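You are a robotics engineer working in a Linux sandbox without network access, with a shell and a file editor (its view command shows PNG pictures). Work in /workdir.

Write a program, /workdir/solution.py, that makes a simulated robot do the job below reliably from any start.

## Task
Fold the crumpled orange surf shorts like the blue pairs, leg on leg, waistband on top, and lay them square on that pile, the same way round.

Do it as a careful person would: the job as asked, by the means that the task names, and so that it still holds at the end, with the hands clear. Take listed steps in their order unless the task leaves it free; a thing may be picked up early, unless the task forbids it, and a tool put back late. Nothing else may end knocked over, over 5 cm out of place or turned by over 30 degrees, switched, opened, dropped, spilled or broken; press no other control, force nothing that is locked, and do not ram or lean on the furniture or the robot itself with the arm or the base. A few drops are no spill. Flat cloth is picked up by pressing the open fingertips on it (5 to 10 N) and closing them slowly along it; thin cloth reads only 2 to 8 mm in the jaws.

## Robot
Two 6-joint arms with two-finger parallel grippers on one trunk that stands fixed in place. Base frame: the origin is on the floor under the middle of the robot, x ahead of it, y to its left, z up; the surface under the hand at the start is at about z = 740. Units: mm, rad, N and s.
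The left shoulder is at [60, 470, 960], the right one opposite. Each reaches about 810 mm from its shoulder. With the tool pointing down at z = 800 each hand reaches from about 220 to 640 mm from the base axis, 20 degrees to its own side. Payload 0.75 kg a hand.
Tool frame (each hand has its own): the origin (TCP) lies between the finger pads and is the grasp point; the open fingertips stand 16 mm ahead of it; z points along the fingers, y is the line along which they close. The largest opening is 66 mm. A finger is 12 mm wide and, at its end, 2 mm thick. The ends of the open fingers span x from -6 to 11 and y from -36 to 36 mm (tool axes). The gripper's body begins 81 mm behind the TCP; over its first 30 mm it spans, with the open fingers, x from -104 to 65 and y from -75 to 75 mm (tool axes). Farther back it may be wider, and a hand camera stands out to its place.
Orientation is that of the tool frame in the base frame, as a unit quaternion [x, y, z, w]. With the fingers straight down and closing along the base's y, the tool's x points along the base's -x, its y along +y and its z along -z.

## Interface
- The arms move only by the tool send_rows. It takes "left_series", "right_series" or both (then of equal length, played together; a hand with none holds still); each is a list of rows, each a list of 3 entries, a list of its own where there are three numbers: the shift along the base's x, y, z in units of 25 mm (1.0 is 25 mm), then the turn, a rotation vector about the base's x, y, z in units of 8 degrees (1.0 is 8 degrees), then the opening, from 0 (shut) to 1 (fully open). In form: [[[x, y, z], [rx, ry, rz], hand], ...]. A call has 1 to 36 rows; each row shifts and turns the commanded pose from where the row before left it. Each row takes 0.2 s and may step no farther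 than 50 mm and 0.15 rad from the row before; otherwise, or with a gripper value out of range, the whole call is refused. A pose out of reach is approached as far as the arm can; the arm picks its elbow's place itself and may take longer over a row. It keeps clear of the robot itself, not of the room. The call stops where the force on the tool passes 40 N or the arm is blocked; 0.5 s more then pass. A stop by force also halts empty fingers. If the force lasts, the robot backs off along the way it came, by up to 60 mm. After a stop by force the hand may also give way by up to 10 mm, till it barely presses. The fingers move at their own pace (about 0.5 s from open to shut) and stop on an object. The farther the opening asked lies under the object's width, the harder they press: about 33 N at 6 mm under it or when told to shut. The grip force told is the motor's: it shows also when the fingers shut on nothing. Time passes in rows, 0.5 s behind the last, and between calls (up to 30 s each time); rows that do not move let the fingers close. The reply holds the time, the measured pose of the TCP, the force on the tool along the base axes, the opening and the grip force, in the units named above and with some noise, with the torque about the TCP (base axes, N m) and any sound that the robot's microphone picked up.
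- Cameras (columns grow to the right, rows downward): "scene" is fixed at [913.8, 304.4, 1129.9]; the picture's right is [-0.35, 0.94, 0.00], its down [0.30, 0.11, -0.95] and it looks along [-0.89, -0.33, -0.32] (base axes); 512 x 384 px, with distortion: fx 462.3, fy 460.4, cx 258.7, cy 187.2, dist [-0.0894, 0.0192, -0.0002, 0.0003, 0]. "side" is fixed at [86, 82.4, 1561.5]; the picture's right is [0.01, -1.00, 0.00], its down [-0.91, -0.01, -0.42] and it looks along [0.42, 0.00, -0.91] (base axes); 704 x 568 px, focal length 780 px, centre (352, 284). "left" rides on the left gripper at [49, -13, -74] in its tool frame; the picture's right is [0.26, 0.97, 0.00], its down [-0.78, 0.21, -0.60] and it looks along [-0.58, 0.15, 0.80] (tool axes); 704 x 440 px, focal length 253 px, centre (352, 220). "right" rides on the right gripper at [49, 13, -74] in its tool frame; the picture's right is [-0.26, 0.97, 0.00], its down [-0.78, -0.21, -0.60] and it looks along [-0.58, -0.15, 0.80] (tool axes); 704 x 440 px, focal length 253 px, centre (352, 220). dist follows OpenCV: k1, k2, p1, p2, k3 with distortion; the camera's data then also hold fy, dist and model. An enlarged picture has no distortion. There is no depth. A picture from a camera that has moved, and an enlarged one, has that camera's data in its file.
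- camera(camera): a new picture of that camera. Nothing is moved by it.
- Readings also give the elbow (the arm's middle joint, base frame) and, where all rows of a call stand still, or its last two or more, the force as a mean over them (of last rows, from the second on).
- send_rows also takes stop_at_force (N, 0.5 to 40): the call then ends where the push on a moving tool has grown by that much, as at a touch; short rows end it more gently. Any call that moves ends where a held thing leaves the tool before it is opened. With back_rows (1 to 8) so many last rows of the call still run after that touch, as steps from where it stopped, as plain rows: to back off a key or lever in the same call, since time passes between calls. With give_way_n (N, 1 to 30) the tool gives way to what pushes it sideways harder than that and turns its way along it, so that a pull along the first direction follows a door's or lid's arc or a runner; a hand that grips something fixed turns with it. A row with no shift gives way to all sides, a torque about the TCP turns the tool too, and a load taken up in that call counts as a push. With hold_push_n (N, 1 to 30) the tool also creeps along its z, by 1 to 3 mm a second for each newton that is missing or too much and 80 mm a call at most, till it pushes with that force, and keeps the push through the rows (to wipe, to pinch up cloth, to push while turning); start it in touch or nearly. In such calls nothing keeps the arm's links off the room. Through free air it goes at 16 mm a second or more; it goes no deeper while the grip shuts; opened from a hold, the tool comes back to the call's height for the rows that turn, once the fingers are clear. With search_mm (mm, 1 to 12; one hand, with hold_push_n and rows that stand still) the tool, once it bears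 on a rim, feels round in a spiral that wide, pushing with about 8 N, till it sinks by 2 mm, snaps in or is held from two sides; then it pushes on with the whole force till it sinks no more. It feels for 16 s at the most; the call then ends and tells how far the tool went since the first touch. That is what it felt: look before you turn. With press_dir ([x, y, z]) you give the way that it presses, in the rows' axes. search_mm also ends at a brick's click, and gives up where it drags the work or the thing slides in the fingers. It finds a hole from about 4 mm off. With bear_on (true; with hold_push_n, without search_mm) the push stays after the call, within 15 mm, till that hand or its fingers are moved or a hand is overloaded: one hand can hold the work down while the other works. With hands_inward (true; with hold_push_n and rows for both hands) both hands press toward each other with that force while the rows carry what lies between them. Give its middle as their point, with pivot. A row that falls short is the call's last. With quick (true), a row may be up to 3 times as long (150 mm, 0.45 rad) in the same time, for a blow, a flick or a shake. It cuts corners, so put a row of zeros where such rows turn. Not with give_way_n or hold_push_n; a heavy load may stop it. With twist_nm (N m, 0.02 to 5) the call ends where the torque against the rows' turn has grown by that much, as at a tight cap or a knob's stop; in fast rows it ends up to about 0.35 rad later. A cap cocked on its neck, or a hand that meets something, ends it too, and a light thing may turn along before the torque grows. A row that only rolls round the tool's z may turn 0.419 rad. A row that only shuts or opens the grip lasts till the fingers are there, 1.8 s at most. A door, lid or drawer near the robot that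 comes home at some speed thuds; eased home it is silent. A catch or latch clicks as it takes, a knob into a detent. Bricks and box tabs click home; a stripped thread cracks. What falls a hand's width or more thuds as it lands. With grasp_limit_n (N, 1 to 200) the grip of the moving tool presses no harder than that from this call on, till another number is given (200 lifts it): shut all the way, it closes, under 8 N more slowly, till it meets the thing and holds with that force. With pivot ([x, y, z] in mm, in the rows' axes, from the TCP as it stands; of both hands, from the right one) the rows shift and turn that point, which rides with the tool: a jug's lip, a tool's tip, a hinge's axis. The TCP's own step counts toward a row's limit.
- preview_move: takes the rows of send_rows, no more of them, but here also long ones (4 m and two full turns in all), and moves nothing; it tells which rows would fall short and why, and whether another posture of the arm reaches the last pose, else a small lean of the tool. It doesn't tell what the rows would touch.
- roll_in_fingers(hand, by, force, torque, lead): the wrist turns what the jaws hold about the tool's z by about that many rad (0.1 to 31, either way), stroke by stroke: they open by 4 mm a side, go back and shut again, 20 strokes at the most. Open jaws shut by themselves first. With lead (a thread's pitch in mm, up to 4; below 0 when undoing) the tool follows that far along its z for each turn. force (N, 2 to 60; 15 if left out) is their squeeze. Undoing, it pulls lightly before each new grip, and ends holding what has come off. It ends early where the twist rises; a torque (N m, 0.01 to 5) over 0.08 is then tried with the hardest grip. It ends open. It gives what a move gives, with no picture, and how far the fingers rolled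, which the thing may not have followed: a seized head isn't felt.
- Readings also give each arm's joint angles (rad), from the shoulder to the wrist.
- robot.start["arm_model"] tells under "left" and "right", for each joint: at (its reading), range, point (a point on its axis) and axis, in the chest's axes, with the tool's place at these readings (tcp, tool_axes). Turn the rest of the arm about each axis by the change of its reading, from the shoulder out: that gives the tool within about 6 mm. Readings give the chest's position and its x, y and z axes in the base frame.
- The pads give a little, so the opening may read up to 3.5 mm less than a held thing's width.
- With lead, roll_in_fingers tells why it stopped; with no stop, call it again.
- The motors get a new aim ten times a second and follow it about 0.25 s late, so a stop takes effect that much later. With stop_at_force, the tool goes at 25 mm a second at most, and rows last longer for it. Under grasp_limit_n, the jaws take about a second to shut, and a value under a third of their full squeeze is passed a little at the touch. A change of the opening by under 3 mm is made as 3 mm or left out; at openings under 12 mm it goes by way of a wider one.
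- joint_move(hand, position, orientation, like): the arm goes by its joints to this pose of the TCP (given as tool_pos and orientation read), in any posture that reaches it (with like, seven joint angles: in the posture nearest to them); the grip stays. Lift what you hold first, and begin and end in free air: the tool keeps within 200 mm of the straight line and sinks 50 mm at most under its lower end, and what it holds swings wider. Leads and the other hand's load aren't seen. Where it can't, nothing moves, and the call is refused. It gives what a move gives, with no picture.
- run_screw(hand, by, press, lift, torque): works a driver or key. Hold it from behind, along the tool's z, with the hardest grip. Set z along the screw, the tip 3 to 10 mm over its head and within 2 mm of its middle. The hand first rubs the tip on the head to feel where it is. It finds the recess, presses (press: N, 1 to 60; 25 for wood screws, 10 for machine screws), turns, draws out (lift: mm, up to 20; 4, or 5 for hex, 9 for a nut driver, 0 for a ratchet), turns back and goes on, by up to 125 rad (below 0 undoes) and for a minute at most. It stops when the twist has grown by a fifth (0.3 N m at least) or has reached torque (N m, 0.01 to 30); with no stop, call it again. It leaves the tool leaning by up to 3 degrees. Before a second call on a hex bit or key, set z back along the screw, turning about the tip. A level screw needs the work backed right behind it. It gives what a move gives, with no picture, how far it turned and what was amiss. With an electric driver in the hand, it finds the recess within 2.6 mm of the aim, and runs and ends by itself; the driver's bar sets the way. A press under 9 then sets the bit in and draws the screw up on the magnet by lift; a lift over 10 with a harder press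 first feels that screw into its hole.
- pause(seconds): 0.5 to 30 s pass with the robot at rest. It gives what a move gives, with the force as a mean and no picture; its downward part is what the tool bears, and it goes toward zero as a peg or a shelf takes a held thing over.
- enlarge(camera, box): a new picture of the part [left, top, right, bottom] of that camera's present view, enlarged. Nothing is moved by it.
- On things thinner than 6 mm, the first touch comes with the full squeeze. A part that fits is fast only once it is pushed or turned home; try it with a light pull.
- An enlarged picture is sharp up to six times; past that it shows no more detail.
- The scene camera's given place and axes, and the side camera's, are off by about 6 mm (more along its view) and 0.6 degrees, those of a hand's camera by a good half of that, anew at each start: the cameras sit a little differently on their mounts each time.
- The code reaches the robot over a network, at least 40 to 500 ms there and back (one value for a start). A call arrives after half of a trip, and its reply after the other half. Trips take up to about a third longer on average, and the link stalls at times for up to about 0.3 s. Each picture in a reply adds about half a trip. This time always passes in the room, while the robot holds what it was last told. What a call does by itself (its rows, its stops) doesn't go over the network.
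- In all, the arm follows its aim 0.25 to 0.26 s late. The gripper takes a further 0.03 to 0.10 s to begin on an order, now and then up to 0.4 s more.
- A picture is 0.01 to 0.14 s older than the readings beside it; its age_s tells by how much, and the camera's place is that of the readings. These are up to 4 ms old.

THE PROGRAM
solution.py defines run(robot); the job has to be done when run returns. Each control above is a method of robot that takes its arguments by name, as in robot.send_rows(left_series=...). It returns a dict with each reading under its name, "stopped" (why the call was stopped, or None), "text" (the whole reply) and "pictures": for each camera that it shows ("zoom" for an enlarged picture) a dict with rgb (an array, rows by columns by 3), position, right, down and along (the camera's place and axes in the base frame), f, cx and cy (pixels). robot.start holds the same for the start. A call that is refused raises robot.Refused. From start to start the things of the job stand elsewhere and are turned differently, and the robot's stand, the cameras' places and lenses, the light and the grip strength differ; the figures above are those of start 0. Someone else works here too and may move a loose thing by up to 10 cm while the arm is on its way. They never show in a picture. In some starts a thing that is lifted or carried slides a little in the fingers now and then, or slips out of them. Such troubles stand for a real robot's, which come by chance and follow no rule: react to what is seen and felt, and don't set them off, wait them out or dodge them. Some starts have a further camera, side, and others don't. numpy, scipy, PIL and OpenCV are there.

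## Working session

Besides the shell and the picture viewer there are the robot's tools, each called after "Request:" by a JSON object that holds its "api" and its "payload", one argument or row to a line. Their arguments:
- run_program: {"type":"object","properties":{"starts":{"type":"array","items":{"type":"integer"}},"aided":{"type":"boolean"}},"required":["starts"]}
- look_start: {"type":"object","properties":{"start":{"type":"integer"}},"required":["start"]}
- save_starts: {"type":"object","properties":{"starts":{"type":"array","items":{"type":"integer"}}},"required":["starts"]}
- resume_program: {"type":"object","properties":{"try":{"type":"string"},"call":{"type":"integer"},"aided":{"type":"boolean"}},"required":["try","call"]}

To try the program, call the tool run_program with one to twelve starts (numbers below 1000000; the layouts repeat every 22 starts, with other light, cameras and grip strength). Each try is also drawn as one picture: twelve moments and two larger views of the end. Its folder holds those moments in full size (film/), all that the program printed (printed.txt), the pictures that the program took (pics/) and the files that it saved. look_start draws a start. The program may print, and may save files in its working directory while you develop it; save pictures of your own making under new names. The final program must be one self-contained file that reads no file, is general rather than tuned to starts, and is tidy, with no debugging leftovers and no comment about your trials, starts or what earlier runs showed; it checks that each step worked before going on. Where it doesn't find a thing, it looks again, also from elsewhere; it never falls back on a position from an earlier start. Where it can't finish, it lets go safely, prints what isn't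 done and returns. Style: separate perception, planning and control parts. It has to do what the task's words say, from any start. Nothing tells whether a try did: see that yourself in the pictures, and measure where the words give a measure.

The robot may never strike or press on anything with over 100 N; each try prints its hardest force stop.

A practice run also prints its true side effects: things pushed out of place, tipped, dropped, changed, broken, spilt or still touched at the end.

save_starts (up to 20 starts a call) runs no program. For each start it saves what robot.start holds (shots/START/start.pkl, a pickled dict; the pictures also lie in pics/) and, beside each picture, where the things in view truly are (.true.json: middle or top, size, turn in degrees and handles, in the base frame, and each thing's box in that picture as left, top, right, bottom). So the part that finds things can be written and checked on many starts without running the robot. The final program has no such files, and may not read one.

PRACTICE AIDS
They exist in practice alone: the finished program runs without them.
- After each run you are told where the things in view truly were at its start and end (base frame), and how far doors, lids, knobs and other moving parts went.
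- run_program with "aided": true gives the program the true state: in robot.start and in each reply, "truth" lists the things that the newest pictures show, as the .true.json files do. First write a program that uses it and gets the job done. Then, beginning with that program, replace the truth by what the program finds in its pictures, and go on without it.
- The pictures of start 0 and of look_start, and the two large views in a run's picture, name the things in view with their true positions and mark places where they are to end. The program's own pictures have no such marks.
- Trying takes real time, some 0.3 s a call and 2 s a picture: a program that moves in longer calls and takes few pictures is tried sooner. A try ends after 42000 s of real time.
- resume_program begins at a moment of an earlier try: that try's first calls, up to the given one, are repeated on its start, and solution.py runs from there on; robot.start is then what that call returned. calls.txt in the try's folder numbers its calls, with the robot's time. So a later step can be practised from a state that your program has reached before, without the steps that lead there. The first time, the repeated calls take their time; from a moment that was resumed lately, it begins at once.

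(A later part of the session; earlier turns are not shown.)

```bash
cd /workdir && ls && wc -l src/*.py exp/j4.py exp/dbg.py && cat src/a_base.py src/b_perception.py
```

```text
dry.py
dry2.py
dry3.py
dry4.py
endv.py
exp
lastside.py
lg.py
lg2.py
mk.py
mk2.py
mont.py
pics
rs.py
runs
seq.py
shots
solution.py
src
start0
tmp
tools.py
   48 src/a_base.py
  202 src/b_perception.py
  139 src/c_planning.py
  105 src/d_control.py
  129 exp/j4.py
   54 exp/dbg.py
  677 total
"""Fold the orange surf shorts leg on leg, then across, and lay them on the blue pile.

1. The left hand takes the middle of the waistband and the right hand both inner hems. Lifted
   so, the shorts fall leg on leg, and they are drawn out flat on the table.
2. Both hands take them across the hips, and lay them on the pile, legs first.
3. The right hand squares what the camera shows to be off the pile's edges.

Lengths are in mm and angles in degrees, in the base frame.
"""
import re
from dataclasses import dataclass, field, replace
from typing import Callable

import cv2
import numpy as np
from scipy.spatial.transform import Rotation

LEFT, RIGHT = "left", "right"
HANDS = (LEFT, RIGHT)
SHOULDER = {LEFT: np.array([60.0, 470, 960]), RIGHT: np.array([60.0, -470, 960])}
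TABLE = 740.0
TIP = 16.0  # from the TCP to the fingertips
WRIST = 215.7  # from the wrist to the fingertips
UP = np.array([0.0, 0, 1])


class Failed(Exception):
    """A step did not work; the message says what is not done."""


def heading(angle):
    return np.array([np.cos(np.radians(angle)), np.sin(np.radians(angle)), 0.0])


def angle_of(vector):
    return float(np.degrees(np.arctan2(vector[1], vector[0])))


def wrap(angle, centre=0.0):
    return (angle - centre + 180) % 360 - 180 + centre


def at_height(point, z):
    return np.array([point[0], point[1], z], float)


def flat_distance(a, b):
    return float(np.hypot(a[0] - b[0], a[1] - b[1]))


# ---------------------------------------------------------------------------- perception

# The open fingertips in the left camera's picture (the right one's is its mirror image): the
# corner's usual pixel, its depth, the outline around it and a pixel that closes the outline.
FINGERTIPS = (
    ((270, 146), 92.7, [(-28, 3), (0, 0), (-1, 24), (-14, 46)], (-70, 70)),
    ((436, 187), 103.0, [(28, 20), (0, 0), (-11, 20), (-7, 42)], (60, 90)),
)


class View:
    """A hand camera's picture. shift and turn put right where the camera is said to be."""

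    def __init__(self, picture, shift=np.zeros(3), turn=np.eye(3)):
        axes = np.array([picture[name] for name in ("right", "down", "along")], float)
        self.rgb = np.asarray(picture["rgb"])
        self.position = np.array(picture["position"]) + shift @ axes
        self.axes = axes @ turn.T
        self.focal = picture["f"]
        self.centre = np.array([picture["cx"], picture["cy"]]) - 0.5

    def pixels(self, points):
        local = (np.asarray(points) - self.position) @ self.axes.T
        return self.centre + self.focal * local[..., :2] / np.maximum(local[..., 2:], 1)

    def points(self, pixels, z):
        """Where the rays through these pixels meet the level z."""
        rays = np.c_[(pixels - self.centre) / self.focal, np.ones(len(pixels))] @ self.axes
        return self.position + rays * (z - self.position[2]) / np.minimum(rays[:, 2:], -0.05)

    def turn_onto(self, seen, true):
        """The turn of the camera that brings the points as seen onto their true places."""
        rays = [np.asarray(points) - self.position for points in (true, seen)]
        rays = [ray / np.linalg.norm(ray, axis=1, keepdims=True) for ray in rays]
        return Rotation.align_vectors(*rays)[0].as_matrix()


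def mount_shift(hand, pictures):
    """How far a hand's camera sits off its mount, in its own axes, told by the fingertips."""
    light = np.log(np.max([np.asarray(p["rgb"]).max(axis=2) for p in pictures], axis=0) + 25.0)
    light = light.astype(np.float32)[:, ::1 if hand == LEFT else -1]
    focal, centre = pictures[0]["f"], np.array([pictures[0]["cx"], pictures[0]["cy"]])
    rows, sides = [], []
    for (u, v), depth, line, closing in FINGERTIPS:
        inside, band = np.zeros((2, 121, 121), np.uint8)
        cv2.fillPoly(inside, [np.array(line + [closing]) + 60], 1)
        cv2.polylines(band, [np.array(line) + 60], False, 1, 6)
        bright, dark = band * (1 - inside), band * inside
        kernel = (bright / bright.sum() - dark / dark.sum()).astype(np.float32)
        score = cv2.matchTemplate(light[v - 88:v + 89, u - 88:u + 89].copy(), kernel, cv2.TM_CCORR)
        offset = np.array(np.unravel_index(score.argmax(), score.shape))[::-1] - 28
        slope = ((u, v) + offset - centre) / focal
        rows += [[1, 0, -slope[0]], [0, 1, -slope[1]]]
        sides += list(-offset * depth / focal)
    shift = np.linalg.lstsq(np.array(rows), np.array(sides), rcond=None)[0]
    return shift * [1 if hand == LEFT else -1, 1, 1]


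def channels(rgb):
    return np.moveaxis(cv2.GaussianBlur(rgb, (3, 3), 0).astype(np.float32) + 1, 2, 0)


def orange(rgb):
    """Pixels much redder than the wood; sunlit cloth, whose red is clipped, looks paler."""
    red, green, blue = channels(rgb)
    ratio = green / red
    wood = ratio[(ratio > 0.62) & (ratio < 0.95) & (red > 80) & (blue < 0.9 * green)]
    limit = 0.77 * (np.median(wood) if wood.size > 1000 else 0.75)
    return (ratio < limit + 0.1 * np.clip((red - 240) / 15, 0, 1)) & (red > 75)


def blue(rgb):
    red, green, blue_ = channels(rgb)
    return (blue_ > 1.45 * red) & (blue_ > 1.15 * green) & (blue_ > 45)


def outline(view, colour, around, radius):
    """The outline, at the height of `around`, of the patch of that colour that lies there."""
    mask = cv2.morphologyEx(colour(view.rgb).astype(np.uint8), cv2.MORPH_OPEN, np.ones((3, 3)))
    labels = cv2.connectedComponents(mask, connectivity=4)[1]
    grid = np.mgrid[-1:1:41j, -1:1:41j, 0:0:1j].reshape(3, -1).T
    u, v = view.pixels(around + radius * grid[np.linalg.norm(grid, axis=1) < 1]).astype(int).T
    within = (u >= 0) & (u < mask.shape[1]) & (v >= 0) & (v < mask.shape[0])
    votes = np.bincount(labels[v[within], u[within]], minlength=2)[1:]
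    if votes.max() < 15:
        return None
    patch = (labels == 1 + votes.argmax()).astype(np.uint8)
    rim = max(cv2.findContours(patch, cv2.RETR_EXTERNAL, cv2.CHAIN_APPROX_NONE)[0], key=len)
    return view.points(rim[:, 0].astype(float), around[2])


def rim_near(view, colour, around, radius):
    """The part of that outline within the radius, or None."""
    rim = outline(view, colour, around, radius)
    if rim is None:
        return None
    rim = rim[np.linalg.norm(rim - around, axis=1) < radius]
    return rim if len(rim) > 15 else None


def corner(rim, first, second):
    """Where the outline's tangents that face these two headings meet."""
    normals = np.array([heading(first)[:2], heading(second)[:2]])
    return at_height(np.linalg.solve(normals, (rim[:, :2] @ normals.T).max(axis=0)), rim[0, 2])


def farthest(rim, angle):
    return rim[np.argmax(rim @ heading(angle))]


def area(rim):
    return cv2.contourArea(rim[:, :2].astype(np.float32))


@dataclass(frozen=True)
class Landmark:
    """A corner of a coloured thing: the headings that its two sides face, and its height."""

    colour: Callable
    faces: tuple
    z: float

    def on(self, rim, turn):
        return corner(rim, self.faces[0] + turn, self.faces[1] + turn)

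    def overall(self, view, around, radius, turn):
        rim = outline(view, self.colour, at_height(around, self.z), radius)
        return None if rim is None else self.on(rim, turn)

    def close_up(self, view, guess, turn):
        """The corner near the guess; the search follows it a little way."""
        seen = None
        for radius in (140, 70, 70):
            rim = rim_near(view, self.colour, at_height(guess, self.z), radius)
            if rim is not None:
                guess = seen = self.on(rim, turn)
        return seen


WAIST_TIP = Landmark(orange, (60, 120), 761)
HEM_TIPS = Landmark(orange, (160, 210), 751)
PILE_NEAR = Landmark(blue, (90, 180), 764)
PILE_FAR = Landmark(blue, (0, 90), 770)


@dataclass(frozen=True)
class Heap:
    """The crumpled shorts: the waistband points to the left and the hems to the robot."""

    waist: np.ndarray
    hems: np.ndarray

    @property
    def turn(self):
        return angle_of(self.waist - self.hems) - 53


def find_heap(view, around):
    rims = [outline(view, orange, at_height(around, mark.z), 200) for mark in (WAIST_TIP, HEM_TIPS)]
    if any(rim is None for rim in rims) or not 30e3 < area(rims[0]) < 110e3:
        return None
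    turn = 0.0
    for _ in range(4):
        heap = Heap(WAIST_TIP.on(rims[0], turn), HEM_TIPS.on(rims[1], turn))
        turn = heap.turn
    return heap


@dataclass(frozen=True)
class Pile:
    """The pile by the two ends of its left edge, the leg-on-leg fold."""

    near: np.ndarray
    far: np.ndarray

    @property
    def turn(self):
        return angle_of(self.far - self.near)

    @property
    def length(self):
        return flat_distance(self.near, self.far)

    def place(self, along, across, z):
        """The point that far along the left edge and that far to the right of it."""
        return at_height(self.near + along * heading(self.turn) + across * heading(self.turn - 90), z)

    def measure(self, points):
        return (points - self.near) @ np.array([heading(self.turn), heading(self.turn - 90)]).T


def find_pile(view, around):
    rims = [outline(view, blue, at_height(around, mark.z), 220) for mark in (PILE_NEAR, PILE_FAR)]
    if any(rim is None for rim in rims) or area(rims[0]) < 35e3:
        return None
    turn = 0.0
    for _ in range(4):
        pile = Pile(PILE_NEAR.on(rims[0], turn), PILE_FAR.on(rims[1], turn))
        turn = pile.turn
    return pile
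```

```bash
cd /workdir && cat src/c_planning.py src/d_control.py exp/j4.py exp/dbg.py mk2.py
```

```text
# ------------------------------------------------------------------------------ planning

STRETCH = 586.0  # from the shoulder to the wrist, a little short of the arm's end


@dataclass(frozen=True)
class Pose:
    """A hand's fingertips. At yaw 0 the fingers close along y. They lean from straight down
    by `out` away from the shoulder and by `across` to the left of that."""

    hand: str
    tip: np.ndarray
    yaw: float
    out: float = 0.0
    across: float = 0.0
    opening: float = 1.0

    @property
    def bearing(self):
        return angle_of(self.tip - SHOULDER[self.hand])

    @property
    def axes(self):
        lean = self.out * heading(self.bearing - 90) + self.across * heading(self.bearing)
        turn = Rotation.from_rotvec(np.radians(lean)) * Rotation.from_rotvec(np.radians(self.yaw * UP))
        return turn.as_matrix() * [-1, 1, -1]

    def but(self, **changes):
        return replace(self, **changes)

    def moved(self, shift, **changes):
        return replace(self, tip=self.tip + shift, **changes)

    def leaning(self, toward, by):
        out, across, _ = by * heading(toward - self.bearing)
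        return self.but(out=out, across=across)

    def pointing_at(self, point):
        way = point - self.tip
        return self.leaning(angle_of(way), np.degrees(np.arctan2(np.hypot(*way[:2]), -way[2])))

    def stretch(self, out):
        """The wrist's distance from the shoulder; low down, the shoulder's stop adds to it."""
        x, y, z = self.tip - SHOULDER[self.hand]
        lean = np.radians(np.hypot(out, self.across))
        per_degree = np.radians(1) * np.sinc(lean / np.pi) * WRIST
        r = np.hypot(np.hypot(x, y) - per_degree * out, per_degree * self.across)
        z = z + WRIST * np.cos(lean)
        return np.maximum(np.hypot(r, z), np.where(z < 60, np.hypot(r - 302.3, z - 46.8) + 296, 0))

    def in_reach(self, limit=STRETCH):
        """This pose, leaning out no more than the arm needs to get there."""
        if self.stretch(self.out) <= limit:
            return self
        outs = np.arange(self.out, 125, 0.25)
        stretches = self.stretch(outs)
        return self.but(out=outs[np.argmax(stretches <= max(limit, stretches.min() + 2))])

    def reachable(self, limit=STRETCH):
        return self.stretch(np.arange(self.out, 125)).min() <= limit

    def level(self):
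        """This pose with both fingertips at one height; the yaw gives way to the reach."""
        off = wrap(2 * (self.yaw - self.bearing)) / 2
        for give in np.linspace(0, off, 12):
            for lean in range(0, 53, 2):
                pose = self.but(yaw=self.yaw - give).leaning(self.bearing + off - give, lean)
                if pose.stretch(pose.out) <= STRETCH:
                    return pose
        return pose

    def toward(self, other, share):
        names = ("tip", "yaw", "out", "across", "opening")
        return self.but(**{name: (1 - share) * getattr(self, name) + share * getattr(other, name)
                           for name in names})


def pose_from_reading(reading, last):
    """The pose that the hand reads; the yaw's count of turns and the opening are from `last`."""
    axes = Rotation.from_quat(reading[last.hand + "_orientation"]).as_matrix()
    tip = np.array(reading[last.hand + "_tool_pos"]) + TIP * axes[:, 2]
    pose = last.but(tip=tip, yaw=0.0).pointing_at(tip + axes[:, 2])
    x, y, _ = pose.axes.T @ axes[:, 0]
    return pose.but(yaw=wrap(-np.degrees(np.arctan2(y, x)), last.yaw))


def row_between(start, end):
    a, b = start.axes, end.axes
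    shift = end.tip - start.tip - TIP * (b[:, 2] - a[:, 2])
    turn = np.degrees(Rotation.from_matrix(b @ a.T).as_rotvec())
    return [(shift / 25).tolist(), (turn / 8).tolist(), float(np.clip(end.opening, 0, 1))]


def steps_between(starts, ends, count, pace):
    """At least `count` steps for each hand, none longer than `pace` plain rows."""
    while True:
        steps = {hand: [] for hand in starts}
        longest = 0.0
        for hand, last in starts.items():
            limit = max(STRETCH, last.stretch(last.out), ends[hand].stretch(ends[hand].out)) + 0.01
            for i in range(1, count + 1):
                pose = starts[hand].toward(ends[hand], i / count).in_reach(limit)
                row = row_between(last, pose)
                longest = max(longest, np.linalg.norm(row[0]) / 1.98, np.linalg.norm(row[1]) / 1.06)
                steps[hand].append((pose, row))
                last = pose
        if longest <= pace:
            return steps
        count = max(count + 1, int(count * longest / pace))


@dataclass
class Grasp:
    """Where the fingers start to close, the way in to there, and how the hand shifts as they
    close. `correct` makes a better grasp from a close view, or None if it shows no cloth."""

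    pose: Pose
    way_in: np.ndarray
    rake: np.ndarray = field(default_factory=lambda: np.zeros(3))
    correct: Callable = None

    def hover(self, height):
        return self.pose.moved(-self.way_in / abs(self.way_in[2]) * height).in_reach()

    def closing(self, share, rise=0.0):
        return self.pose.moved(self.rake * share + rise * UP, opening=self.pose.opening * (1 - share))


def slanted(pose):
    """A way in along the fingers and a little sideways, which keeps the cloth in view."""
    return pose.axes[:, 2] + 0.3 * pose.axes[:, 0] - 0.3 * UP


def both_hands(middle, across, distance, left, right, tilt=0.0):
    """The two hands `distance` apart; `across` is the heading from the right to the left one."""
    half = distance / 2 * (heading(across) * np.cos(np.radians(tilt)) + UP * np.sin(np.radians(tilt)))
    return left.but(tip=middle + half, opening=0), right.but(tip=middle - half, opening=0)


# ------------------------------------------------------------------------------- control


class Arms:
    """Moves the hands through poses and keeps track of where they are commanded to be."""

    def __init__(self, robot):
        self.robot = robot
        self.reading = robot.start
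        self.aim = {hand: pose_from_reading(robot.start, Pose(hand, UP, 0.0)) for hand in HANDS}
        self.mount = {hand: np.zeros(3) for hand in HANDS}

    def opening(self, hand):
        return self.reading[hand + "_opening"]

    def tip(self, hand):
        return pose_from_reading(self.reading, self.aim[hand]).tip

    def picture(self, hand):
        return self.robot.camera(camera=hand)["pictures"][hand]

    def look(self, hand, turn=np.eye(3)):
        return View(self.picture(hand), self.mount[hand], turn)

    def move(self, *legs, quick=False):
        """Each leg is a least number of rows and the poses at its end. False if it was stopped."""
        legs = list(legs)
        for _ in range(len(legs) + 2):
            steps, owners = self._plan(legs, 2 if quick else 1)
            ended = self._play(steps, quick)
            if ended is None:
                return True
            stop = self.reading["stopped"]
            if stop and "left the tool" not in stop:
                return False
            legs = legs[owners[ended] + (not stop):]
            if not legs:
                return True
        return False

    def _plan(self, legs, pace):
        now = {pose.hand: self.aim[pose.hand] for leg in legs for pose in leg[1:]}
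        steps, owners = {hand: [] for hand in now}, []
        for number, (count, *poses) in enumerate(legs):
            ends = {**now, **{pose.hand: pose.in_reach(STRETCH + 4) for pose in poses}}
            for hand, more in steps_between(now, ends, count, pace).items():
                steps[hand] += more
            owners += [number] * len(more)
            now = {hand: steps[hand][-1][0] for hand in now}
        return steps, owners

    def _play(self, steps, quick):
        """Sends the steps; returns the one at which the robot ended early, or None."""
        for first in range(0, len(next(iter(steps.values()))), 36):
            part = {hand: some[first:first + 36] for hand, some in steps.items()}
            series = {hand + "_series": [row for _, row in some] for hand, some in part.items()}
            self.reading = self.robot.send_rows(quick=quick, **series)
            notes = [str(note) for name, note in self.reading.items()
                     if note and (name == "stopped" or "out of reach" in name)]
            if notes:
                number = re.search(r"row (\d+)", " ".join(notes))
                row = min([int(number.group(1)) if number else 1] + [len(s) for s in part.values()]) - 1
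                for hand, some in part.items():
                    self.aim[hand] = pose_from_reading(self.reading, some[row][0])
                return first + row
            self.aim.update({hand: some[-1][0] for hand, some in part.items()})
        return None

    def home_in(self, hand, mark, guess, turn, height=130):
        """Goes over a landmark and looks, until it is seen where it was expected."""
        for _ in range(5):
            self.move((1, Pose(hand, at_height(guess, mark.z + height) + [25, 0, 0], 0)), quick=True)
            seen = mark.close_up(self.look(hand), guess, turn)
            if seen is None or flat_distance(seen, guess) < 20:
                return seen
            guess = seen
        return None

    def close_in(self, grasps, heights=(95, 42)):
        """Comes down to the grasps in stages and corrects them by what the hands' cameras see."""
        safe = [g.hover(heights[0] + 50) for g in grasps]
        self.move((1, *safe), (1, *[g.hover(heights[0]) for g in grasps]), quick=True)
        stage = 0
        for _ in range(5):
            better = [g.correct(self.look(g.pose.hand)) for g in grasps]
            if any(g is None for g in better):
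                return None
            change = max(flat_distance(a.pose.tip, b.pose.tip) for a, b in zip(grasps, better))
            grasps = better
            if stage == 1 and change < 12:
                return grasps
            stage = 0 if change > 50 else 1
            self.move((1, *[g.hover(heights[stage] + 45) for g in grasps]),
                      (2, *[g.hover(heights[stage]) for g in grasps]))
        return None

    def pinch(self, grasps):
        """From a hover: down, and slowly shut. What the arms trail by is made up for."""
        grasps = [replace(g, pose=g.pose.moved(np.clip(
            self.aim[g.pose.hand].tip - self.tip(g.pose.hand), -8, 8) * [1, 1, 0])) for g in grasps]
        shutting = [(0.25, 2), (0.5, 0), (0.75, 2), (1, 0), (1, 2), (1, 6)]
        return self.move((2, *[g.hover(12) for g in grasps]), (2, *[g.pose for g in grasps]),
                         *[(1, *[g.closing(*stage) for g in grasps]) for stage in shutting])

def offset(point, turn, ahead, left, z):
    return at_height(point + ahead * heading(turn) + left * heading(turn + 90), z)

def spatula(point, turn, lean, opening):
    """The left hand with its lower fingertip at the point."""
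    up = np.cos(np.radians(lean)) * heading(turn - 90) + np.sin(np.radians(lean)) * UP
    return Pose(LEFT, point + 33 * opening * up, turn, opening=opening).leaning(turn - 90, lean)

def waist_tip(view, guess, turn):
    seen = WAIST_TIP.close_up(view, guess, turn); rim = rim_near(view, orange, seen, 70); side = heading(turn + 90)
    return seen + (12 - (seen - farthest(rim, turn + 90)) @ side) * side

def hems_grasp(tip, turn):
    pose = Pose(RIGHT, offset(tip, turn, 25, 2, 733), turn + 15)
    rake = np.zeros(3)
    lv = pose.level()
    if np.hypot(lv.out, lv.across) <= V['lvl'] and abs(lv.yaw - pose.yaw) < 1: pose = lv
    else:
        pose = pose.moved(heading(turn + 105) * V['rake'][0]).in_reach()
        slope = abs(pose.axes[2, 1]); rake = heading(turn + 105) * V['rake'][1] * min(1, slope / .3) - 31 * slope * UP
        pose = pose.but(out=pose.moved(rake).in_reach().out).moved((33 * slope + 1) * UP)
    def correct(view):
        seen = HEM_TIPS.close_up(view, tip, turn); NOTE['hems'] = seen
        return None if seen is None else hems_grasp(seen, turn)
    return Grasp(pose, slanted(pose), rake, correct)

def edge_point(view, guess, facing):
    """Where the cloth's edge crosses the line through the guess along that heading."""
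    rim = rim_near(view, orange, guess, 75)
    if rim is None: return None
    rim = rim[np.abs((rim - guess) @ heading(facing + 90)) < 10]
    return None if not len(rim) else guess + ((rim - guess) @ heading(facing)).max() * heading(facing)

def centre_grasp(edge):
    pose = Pose(LEFT, at_height(edge + [12, 0, 0], 731), 90, opening=.7).level()
    def correct(view):
        seen = edge_point(view, edge, 180); NOTE['C'] = seen
        return None if seen is None else centre_grasp(seen)
    return Grasp(pose, slanted(pose), correct=correct)

def hip_grasp(edge):
    pose = Pose(RIGHT, at_height(edge - [22, 0, 0], 731), 92).level(); out = heading(pose.yaw - 90)
    pose = pose.but(tip=at_height(edge - 22 * out, 731))
    def correct(view):
        seen = edge_point(view, edge, 0); NOTE['H'] = seen
        return None if seen is None else hip_grasp(seen)
    return Grasp(pose, slanted(pose), -24 * out, correct)

TABLE_VIEW = Pose(LEFT, np.array([250., 400, 1200]), -25).pointing_at(np.array([290., 60, 760]))
def pile_view(pile):
    return Pose(RIGHT, pile.place(-95, 158, 1200), 15).pointing_at(pile.place(25, 118, 760))

class Job:
    def __init__(s, robot): s.arms = Arms(robot); s.robot = robot
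    def survey(s):
        a = s.arms; guess = Pile(np.array([295., -220, 764]), np.array([573., -220, 770]))
        a.move((1, TABLE_VIEW, pile_view(guess)), quick=True)
        pics = {h: a.picture(h) for h in HANDS}
        for h in HANDS: a.mount[h] = mount_shift(h, [pics[h], s.robot.start['pictures'][h]])
        s.first = pics[LEFT]; s.view = View(pics[LEFT], a.mount[LEFT]); s.heap = find_heap(s.view, np.array([450., 110, 0]))
        pile = find_pile(View(pics[RIGHT], a.mount[RIGHT]), guess.place(139, 158, 0)); found = []
        for mark, g in ((PILE_NEAR, pile.near), (PILE_FAR, pile.far)):
            found.append(a.home_in(RIGHT, mark, a.home_in(RIGHT, mark, g, 0), 0, 55))
        s.pile = Pile(*found); s.over = pile_view(s.pile); a.move((1, s.over), quick=True); v = a.look(RIGHT); pile = find_pile(v, s.pile.place(139, 158, 0))
        s.pile_turn = v.turn_onto([pile.near, pile.far], found); CHECK_PILE(s, pile)
    def draw_nearer(s):
        a = s.arms; h = s.heap; found = [a.home_in(LEFT, HEM_TIPS, h.hems, h.turn)]; print('' if found[0] is not None else 'NO HEMS', end=''); found.append(a.home_in(LEFT, WAIST_TIP, h.waist + found[0] - h.hems, h.turn))
        s.table_turn = s.view.turn_onto([h.hems, h.waist], found); s.view = View(s.first, a.mount[LEFT], s.table_turn); h = s.heap = Heap(found[1], found[0]); s.turn0 = s.table_turn
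        if flat_distance(h.hems, SHOULDER[RIGHT]) < 605: return
        x = np.clip(h.hems[0], 300, 325); goal = np.array([x, -470 + np.sqrt(560 ** 2 - (x - 60) ** 2), h.hems[2]]); shift = goal - h.hems
        px, py, z = V['drag']; p = Pose(LEFT, offset(h.hems, h.turn, px - 283, py - 86, z), 90).level(); q = p.moved(shift).level(); n = int(np.linalg.norm(shift) / 20) + 1
        t0 = DBG['spy'].tr; a.move((1, p.moved(130 * UP)), quick=True)
        a.move((2, p.moved(50 * UP)), (4, p), (n, q), (1, q.moved(4 * UP)), (3, q.moved(90 * UP))); a.move((1, TABLE_VIEW), quick=True)
        s.view = a.look(LEFT, s.table_turn); s.heap = find_heap(s.view, offset(goal, h.turn, 160, 40, 0)); TRUTH('side' if 'side' in s.robot.start['pictures'] else 'scene')
        t1 = DBG['spy'].tr; inv0, a0 = heap_frame(t0); inv1, a1 = heap_frame(t1); pts = lambda t: t['own_corners'] + [t['neck']]
        print('drag', I(shift[:2]), 'moved', I((np.array(t1['neck']) - t0['neck'])[:2]), 'turn %.0f' % (a1 - a0), 'warp', ', '.join(I(inv1(q) - inv0(p)) for p, q in zip(pts(t0), pts(t1))), end='; '); DBG['t0'] = t1
    def leg_on_leg(s):
        s.draw_nearer()
        a = s.arms; h = s.heap
        w = a.home_in(LEFT, WAIST_TIP, h.waist, h.turn); a.move((2, Pose(LEFT, at_height(w, 825), h.turn - 5))); w = NOTE['waist'] = waist_tip(a.look(LEFT), w, h.turn)
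        G = a.close_in([hems_grasp(h.hems, h.turn)]); h = Heap(w, NOTE['hems']); CHECK_HEAP(s, [0] + G)
        dx, dz, lean = V['neck']; at = lambda depth, z, op=1: spatula(offset(w, h.turn, 17.5 + dx, -19 - depth, z), h.turn, lean, op)
        a.move((1, at(-50, 830)), quick=True); a.move((3, at(-45, 756)), (4, at(-45, 728)), (1, at(-45, 728)))
        low = lambda: a.tip(LEFT)[2] - 33 * abs(pose_from_reading(a.reading, a.aim[LEFT]).axes[2, 1])
        z0 = low(); z = z0 + dz; a.move((2, at(-45, z + 12)), (2, at(-12, z))); err = np.clip(a.aim[LEFT].tip - a.tip(LEFT), -8, 8); print('touch %.0f trail' % z0, I(err), end=' '); a.picture(LEFT)
        for depth in (20, 30, 40):
            a.move((3, at(depth, z).moved(err))); got = a.tip(LEFT) - at(depth, z).tip; a.picture(LEFT)
            a.move((2, at(depth, z + 6, .4).moved(err)), (2, at(depth, z + 12, 0).moved(err)), (1, at(depth, z + 13, 0).moved(err))); print('| d', depth, '(' + I(got) + ')', a.opening(LEFT), end=' '); a.picture(LEFT)
            if a.opening(LEFT) > 3 or depth == 40: break
            a.move((2, at(depth, z + 8).moved(err)))
        ok = a.pinch(G); SAY('shut')
        x0 = s.pile.near[0] + 25; y = max(20, s.pile.near[1] + 250); l, r = a.aim[LEFT], a.aim[RIGHT]
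        def at(x, z, yaw, lean):
            p, q = both_hands(np.array([x0 + x, y, z]), 90, V['span'], Pose(LEFT, UP, yaw), Pose(RIGHT, UP, 85)); return p.leaning(-90, lean), q
        a.move((4, l.moved(90 * UP), r.moved(110 * UP)), (1, *at(250, 1150, -90, 45)), (3, *at(340, 1090, -90, 45)), (3, *at(313, 990, -90, 45)), (7, *at(73, 815, -70, 45)), (4, *at(0, 760, -45, 45))); SAY('held')
        l, r = a.aim[LEFT], a.aim[RIGHT]
        a.move((1, l.moved(4 * UP, opening=.35), r.moved(2 * UP, opening=.6)), (2, l.moved([0, 25, 15], opening=.35), r.moved(8 * UP, opening=.6)), (2, l.moved([0, 60, 80], opening=.35), r.moved(90 * UP, opening=.6)))
        a.move((1, TABLE_VIEW, Pose(RIGHT, np.array([330., -330, 980]), 60)), quick=True)
        return outline(a.look(LEFT, s.table_turn), orange, np.array([x0 + 100, y, 752]), 150)
    def take_across(s, rim):
        a = s.arms; x0 = rim[:, 0].min(); top = rim[(rim[:, 0] > x0 + 50) & (rim[:, 0] < x0 + 140), 1].max(); k = top - V['u']
        cut = rim[np.abs(rim[:, 1] - k) < 8, 0]; C, H = np.array([cut.min(), k, 750]), np.array([cut.max(), k, 750]); CHECK_HALF(s, top, C, H)
        G = a.close_in([centre_grasp(C), hip_grasp(H)]); print('CH', NOTE['C'][0].round(), NOTE['H'][0].round(), end='; ')
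        a.pinch(G); SAY('shut'); return NOTE['H'][0] - NOTE['C'][0]
    def lay(s, width):
        a = s.arms; d = width - 52; l, r = a.aim[LEFT], a.aim[RIGHT]; m = (l.tip + r.tip) / 2; yr = r.yaw - 90; gam, tau, low = V['lay']; t = s.pile.turn
        def hands(mid, phi, g=0, tilt=0, out=0): return both_hands(mid, phi, d, Pose(LEFT, UP, phi - 90), Pose(RIGHT, UP, yr + phi - 90 + g, out), tilt)
        def at(along, z, g, tilt):
            c = s.pile.place(along, 16, z)
            while not Pose(LEFT, c, 0).reachable(590): c = c + [0, 2, 0]
            return hands(c - d / 2 * (heading(90 + t) * np.cos(np.radians(tilt)) + UP * np.sin(np.radians(tilt))), 90 + t, g, tilt, 10)
        prof = [(3, 300, 1025, 1), (5, 165, 900, 1), (5, 70, 820, .3), (2, 42, 798, 0)] if not low else [(3, 320, 1000, 1), (4, 255, 880, 1), (3, 190, 840, .6), (4, 100, 818, .2), (4, 42, 798, 0)]
        a.move((5, *hands(at_height(m, 890), 180)), (4, *hands(at_height(m + [10, -10, 0], 1065), 172)), (8, *at(345, 1075 + tau * 2, gam, tau))); SAY('hang'); TRUTH()
        a.move(*[(n, *at(x, z + tau * 2 * k, gam * min(1, 2 * k), tau * k)) for n, x, z, k in prof])
        l, r = a.aim[LEFT], a.aim[RIGHT]; print('c', l.tip[:2], end='; ')
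        a.move((2, r.moved([0, -8, -10]), l.moved([0, 3, 0], opening=.35)), (2, l.moved([-15, 50, 25], opening=.35), r.moved([0, -12, -6], opening=.5)), (2, l.moved([-20, 130, 80], opening=.35), r.moved([0, -25, 60], opening=.5)))
        a.move((1, Pose(LEFT, np.array([330., 200, 1000]), 0, 20), s.over), quick=True)
    def packet(s):
        rim = outline(s.arms.look(RIGHT, s.pile_turn), orange, s.pile.place(120, 140, 782), 100); CHECK_PACKET(s, rim); return rim

def run(robot):
    job = Job(SPY(robot)); DEBUG(job); job.survey(); rim = job.leg_on_leg()
    if not GOOD_HALF(): return
    job.lay(job.take_across(rim)); job.packet()

LAY = [(45, 0, 0), (0, 0, 1), (0, 15, 0), (25, 12, 1)]
def variant_values(k):
    return dict(neck=([0, 10][k % 2], [18, 23, 28][k // 2 % 3], 60), lvl=26, rake=(0, 14), u=258, lay=LAY[[0, 1, 2, 3, 1, 2, 3, 0, 2, 3, 0, 1][k]], span=[398, 410][k // 6], drag=(415, 100, 737))

import json, time
np.set_printoptions(suppress=True, precision=0, linewidth=200)
NOTE = {}; V = {}; DBG = {}
I = lambda v: ' '.join('%.0f' % x for x in np.ravel(v))
class SPY:
    def __init__(s, robot):
        s.r = robot; s.start = robot.start; s.Refused = robot.Refused; s.f = open('log.jsonl', 'w'); s.tr = s.blue = None; s.n = 0; s.arms = None; DBG['spy'] = s; s.log('start', robot.start)
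    def log(s, tag, r):
        for t in r.get('truth', []):
            if t['name'].startswith('orange'): s.tr = t
            if 'blue' in t['name'] and t['centre'][2] > 758: s.blue = t
        d = {k: v for k, v in r.items() if k not in ('pictures', 'text', 'arm_model')}; d['tag'] = tag; d['call'] = s.n; s.n += 1
        if s.arms: d['aim'] = {h: [*p.tip, p.yaw, p.out, p.across, p.opening] for h, p in s.arms.aim.items()}
        s.f.write(json.dumps(d, default=lambda o: o.tolist()) + '\n'); s.f.flush(); return r
    def send_rows(s, **k):
        r = s.r.send_rows(**k); odd = [f'{a[:24]} {str(b)[:75]}' for a, b in r.items() if a.startswith('stopped in') or 'out of reach' in a]
        if odd: print(f'!{s.n} t={r["time"]}', *odd, end='; ')
        s.pending = r; return r
    def camera(s, camera): return s.log('cam ' + camera, s.r.camera(camera=camera))
    def enlarge(s, **k): return s.log('zoom', s.r.enlarge(**k))
def DEBUG(job):
    spy = DBG['spy']; spy.arms = job.arms; DBG['job'] = job; k = variant(spy); V.update(variant_values(k)); print('variant', k, end='; '); DBG['t0'] = spy.tr
    send = spy.send_rows
    def flush():
        if getattr(spy, 'pending', None): r, spy.pending = spy.pending, None; spy.log('move', r)
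    def wrapped(**k): flush(); return send(**k)
    spy.send_rows = wrapped; play = job.arms._play
    def played(*a): r = play(*a); flush(); return r
    job.arms._play = played
def SAY(tag): a = DBG['job'].arms; print(tag, a.reading['time'], [a.opening(h) for h in HANDS], end='; ')
def TRUTH(cam='scene'): DBG['spy'].camera(cam)
def heap_frame(t):
    a = np.array(np.array(t['own_corners'])[:, :2].tolist() + [t['neck'][:2]]) @ [1, 1j]; b = np.array([[492, 92], [467, 214], [479, 158], [531, 136], [446, 265]]) @ [1, 1j]
    r = ((a - a.mean()) * np.conj(b - b.mean())).sum(); r /= abs(r)
    def inv(p): z = (p[0] + 1j * p[1] - a.mean()) / r + b.mean(); return np.array([z.real, z.imag])
    return inv, np.degrees(np.angle(r))
def true_pile():
    b = DBG['spy'].blue; c = np.array(b['centre'], float); t = b['yaw'] + 90; n = c - 139 * heading(t) + 158.5 * heading(t + 90); return Pile(n, n + 278 * heading(t))
def CHECK_PILE(s, wide):
    if DBG['spy'].blue: p = true_pile(); print('pile err', I((s.pile.near - p.near)[:2]), ',', I((s.pile.far - p.far)[:2]), 'cam %.0f' % np.degrees(Rotation.from_matrix(s.pile_turn).magnitude()), end='; ')
def CHECK_HEAP(s, G):
    if DBG['t0']:
        inv, a = heap_frame(DBG['t0']); print('heap turn err %.0f wide' % (s.heap.turn - a), I(inv(s.heap.waist) - [428.5, 280]), ',', I(inv(s.heap.hems) - [283, 86]), 'close', I(inv(NOTE['waist']) - [428.5, 280]), ',', I(inv(NOTE['hems']) - [283, 86]), 'lean', I([G[1].pose.out, G[1].pose.across]), end='; ')
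def GOOD_HALF():
    TRUTH('side' if 'side' in DBG['spy'].start['pictures'] else 'scene'); t = DBG['spy'].tr
    if not t: return True
    c = np.array(t['own_corners']); dO, dW = np.linalg.norm(c[0] - c[1]), np.linalg.norm((c[2] - c[3])[:2]); print('dO %.0f dW %.0f' % (dO, dW), end='; '); return dO < 75 and dW < 45
def CHECK_HALF(s, top, C, H):
    t = DBG['spy'].tr; print('top err %.0f' % (top - t['neck'][1]) if t else '', 'CH', I([C[0], H[0], C[1]]), end='; ')
def CHECK_PACKET(s, rim):
    t = DBG['spy'].tr; m = s.pile.measure(rim); print('\nseen', I([m[:, 0].min(), m[:, 0].max(), m[:, 1].min(), m[:, 1].max()]), end=' ')
    if t:
        p = true_pile(); print('|', ', '.join(n + ' ' + I(p.measure(np.array(q))) for n, q in zip(['O0', 'O1', 'W2', 'W3', 'N'], t['own_corners'] + [t['neck']])), 'box', ', '.join(I(p.measure(np.array(q))) for q in t['corners']), 'top %.0f' % t['top_z'], 't', s.arms.reading['time'], end='; ')
"""mk2.py job.py starts...: builds solution.py with the experiment wrapper"""
import sys,pickle,glob
src=''.join(open(f).read() for f in sorted(glob.glob('src/[a-d]_*.py'))+sys.argv[1].split(',')+['exp/dbg.py'])
keys=[pickle.load(open(f'shots/{i}/start.pkl','rb')) for i in sys.argv[2:]]
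src+=f"KEYS={[k['left_tool_pos']+k['right_tool_pos']+list(map(float,k['pictures']['scene']['position'])) for k in keys]}\ndef variant(robot): s=robot.start; return int(np.argmin(np.linalg.norm(np.array(KEYS)-(s['left_tool_pos']+s['right_tool_pos']+list(s['pictures']['scene']['position'])),axis=1)))\n"
open('solution.py','w').write(src)
```

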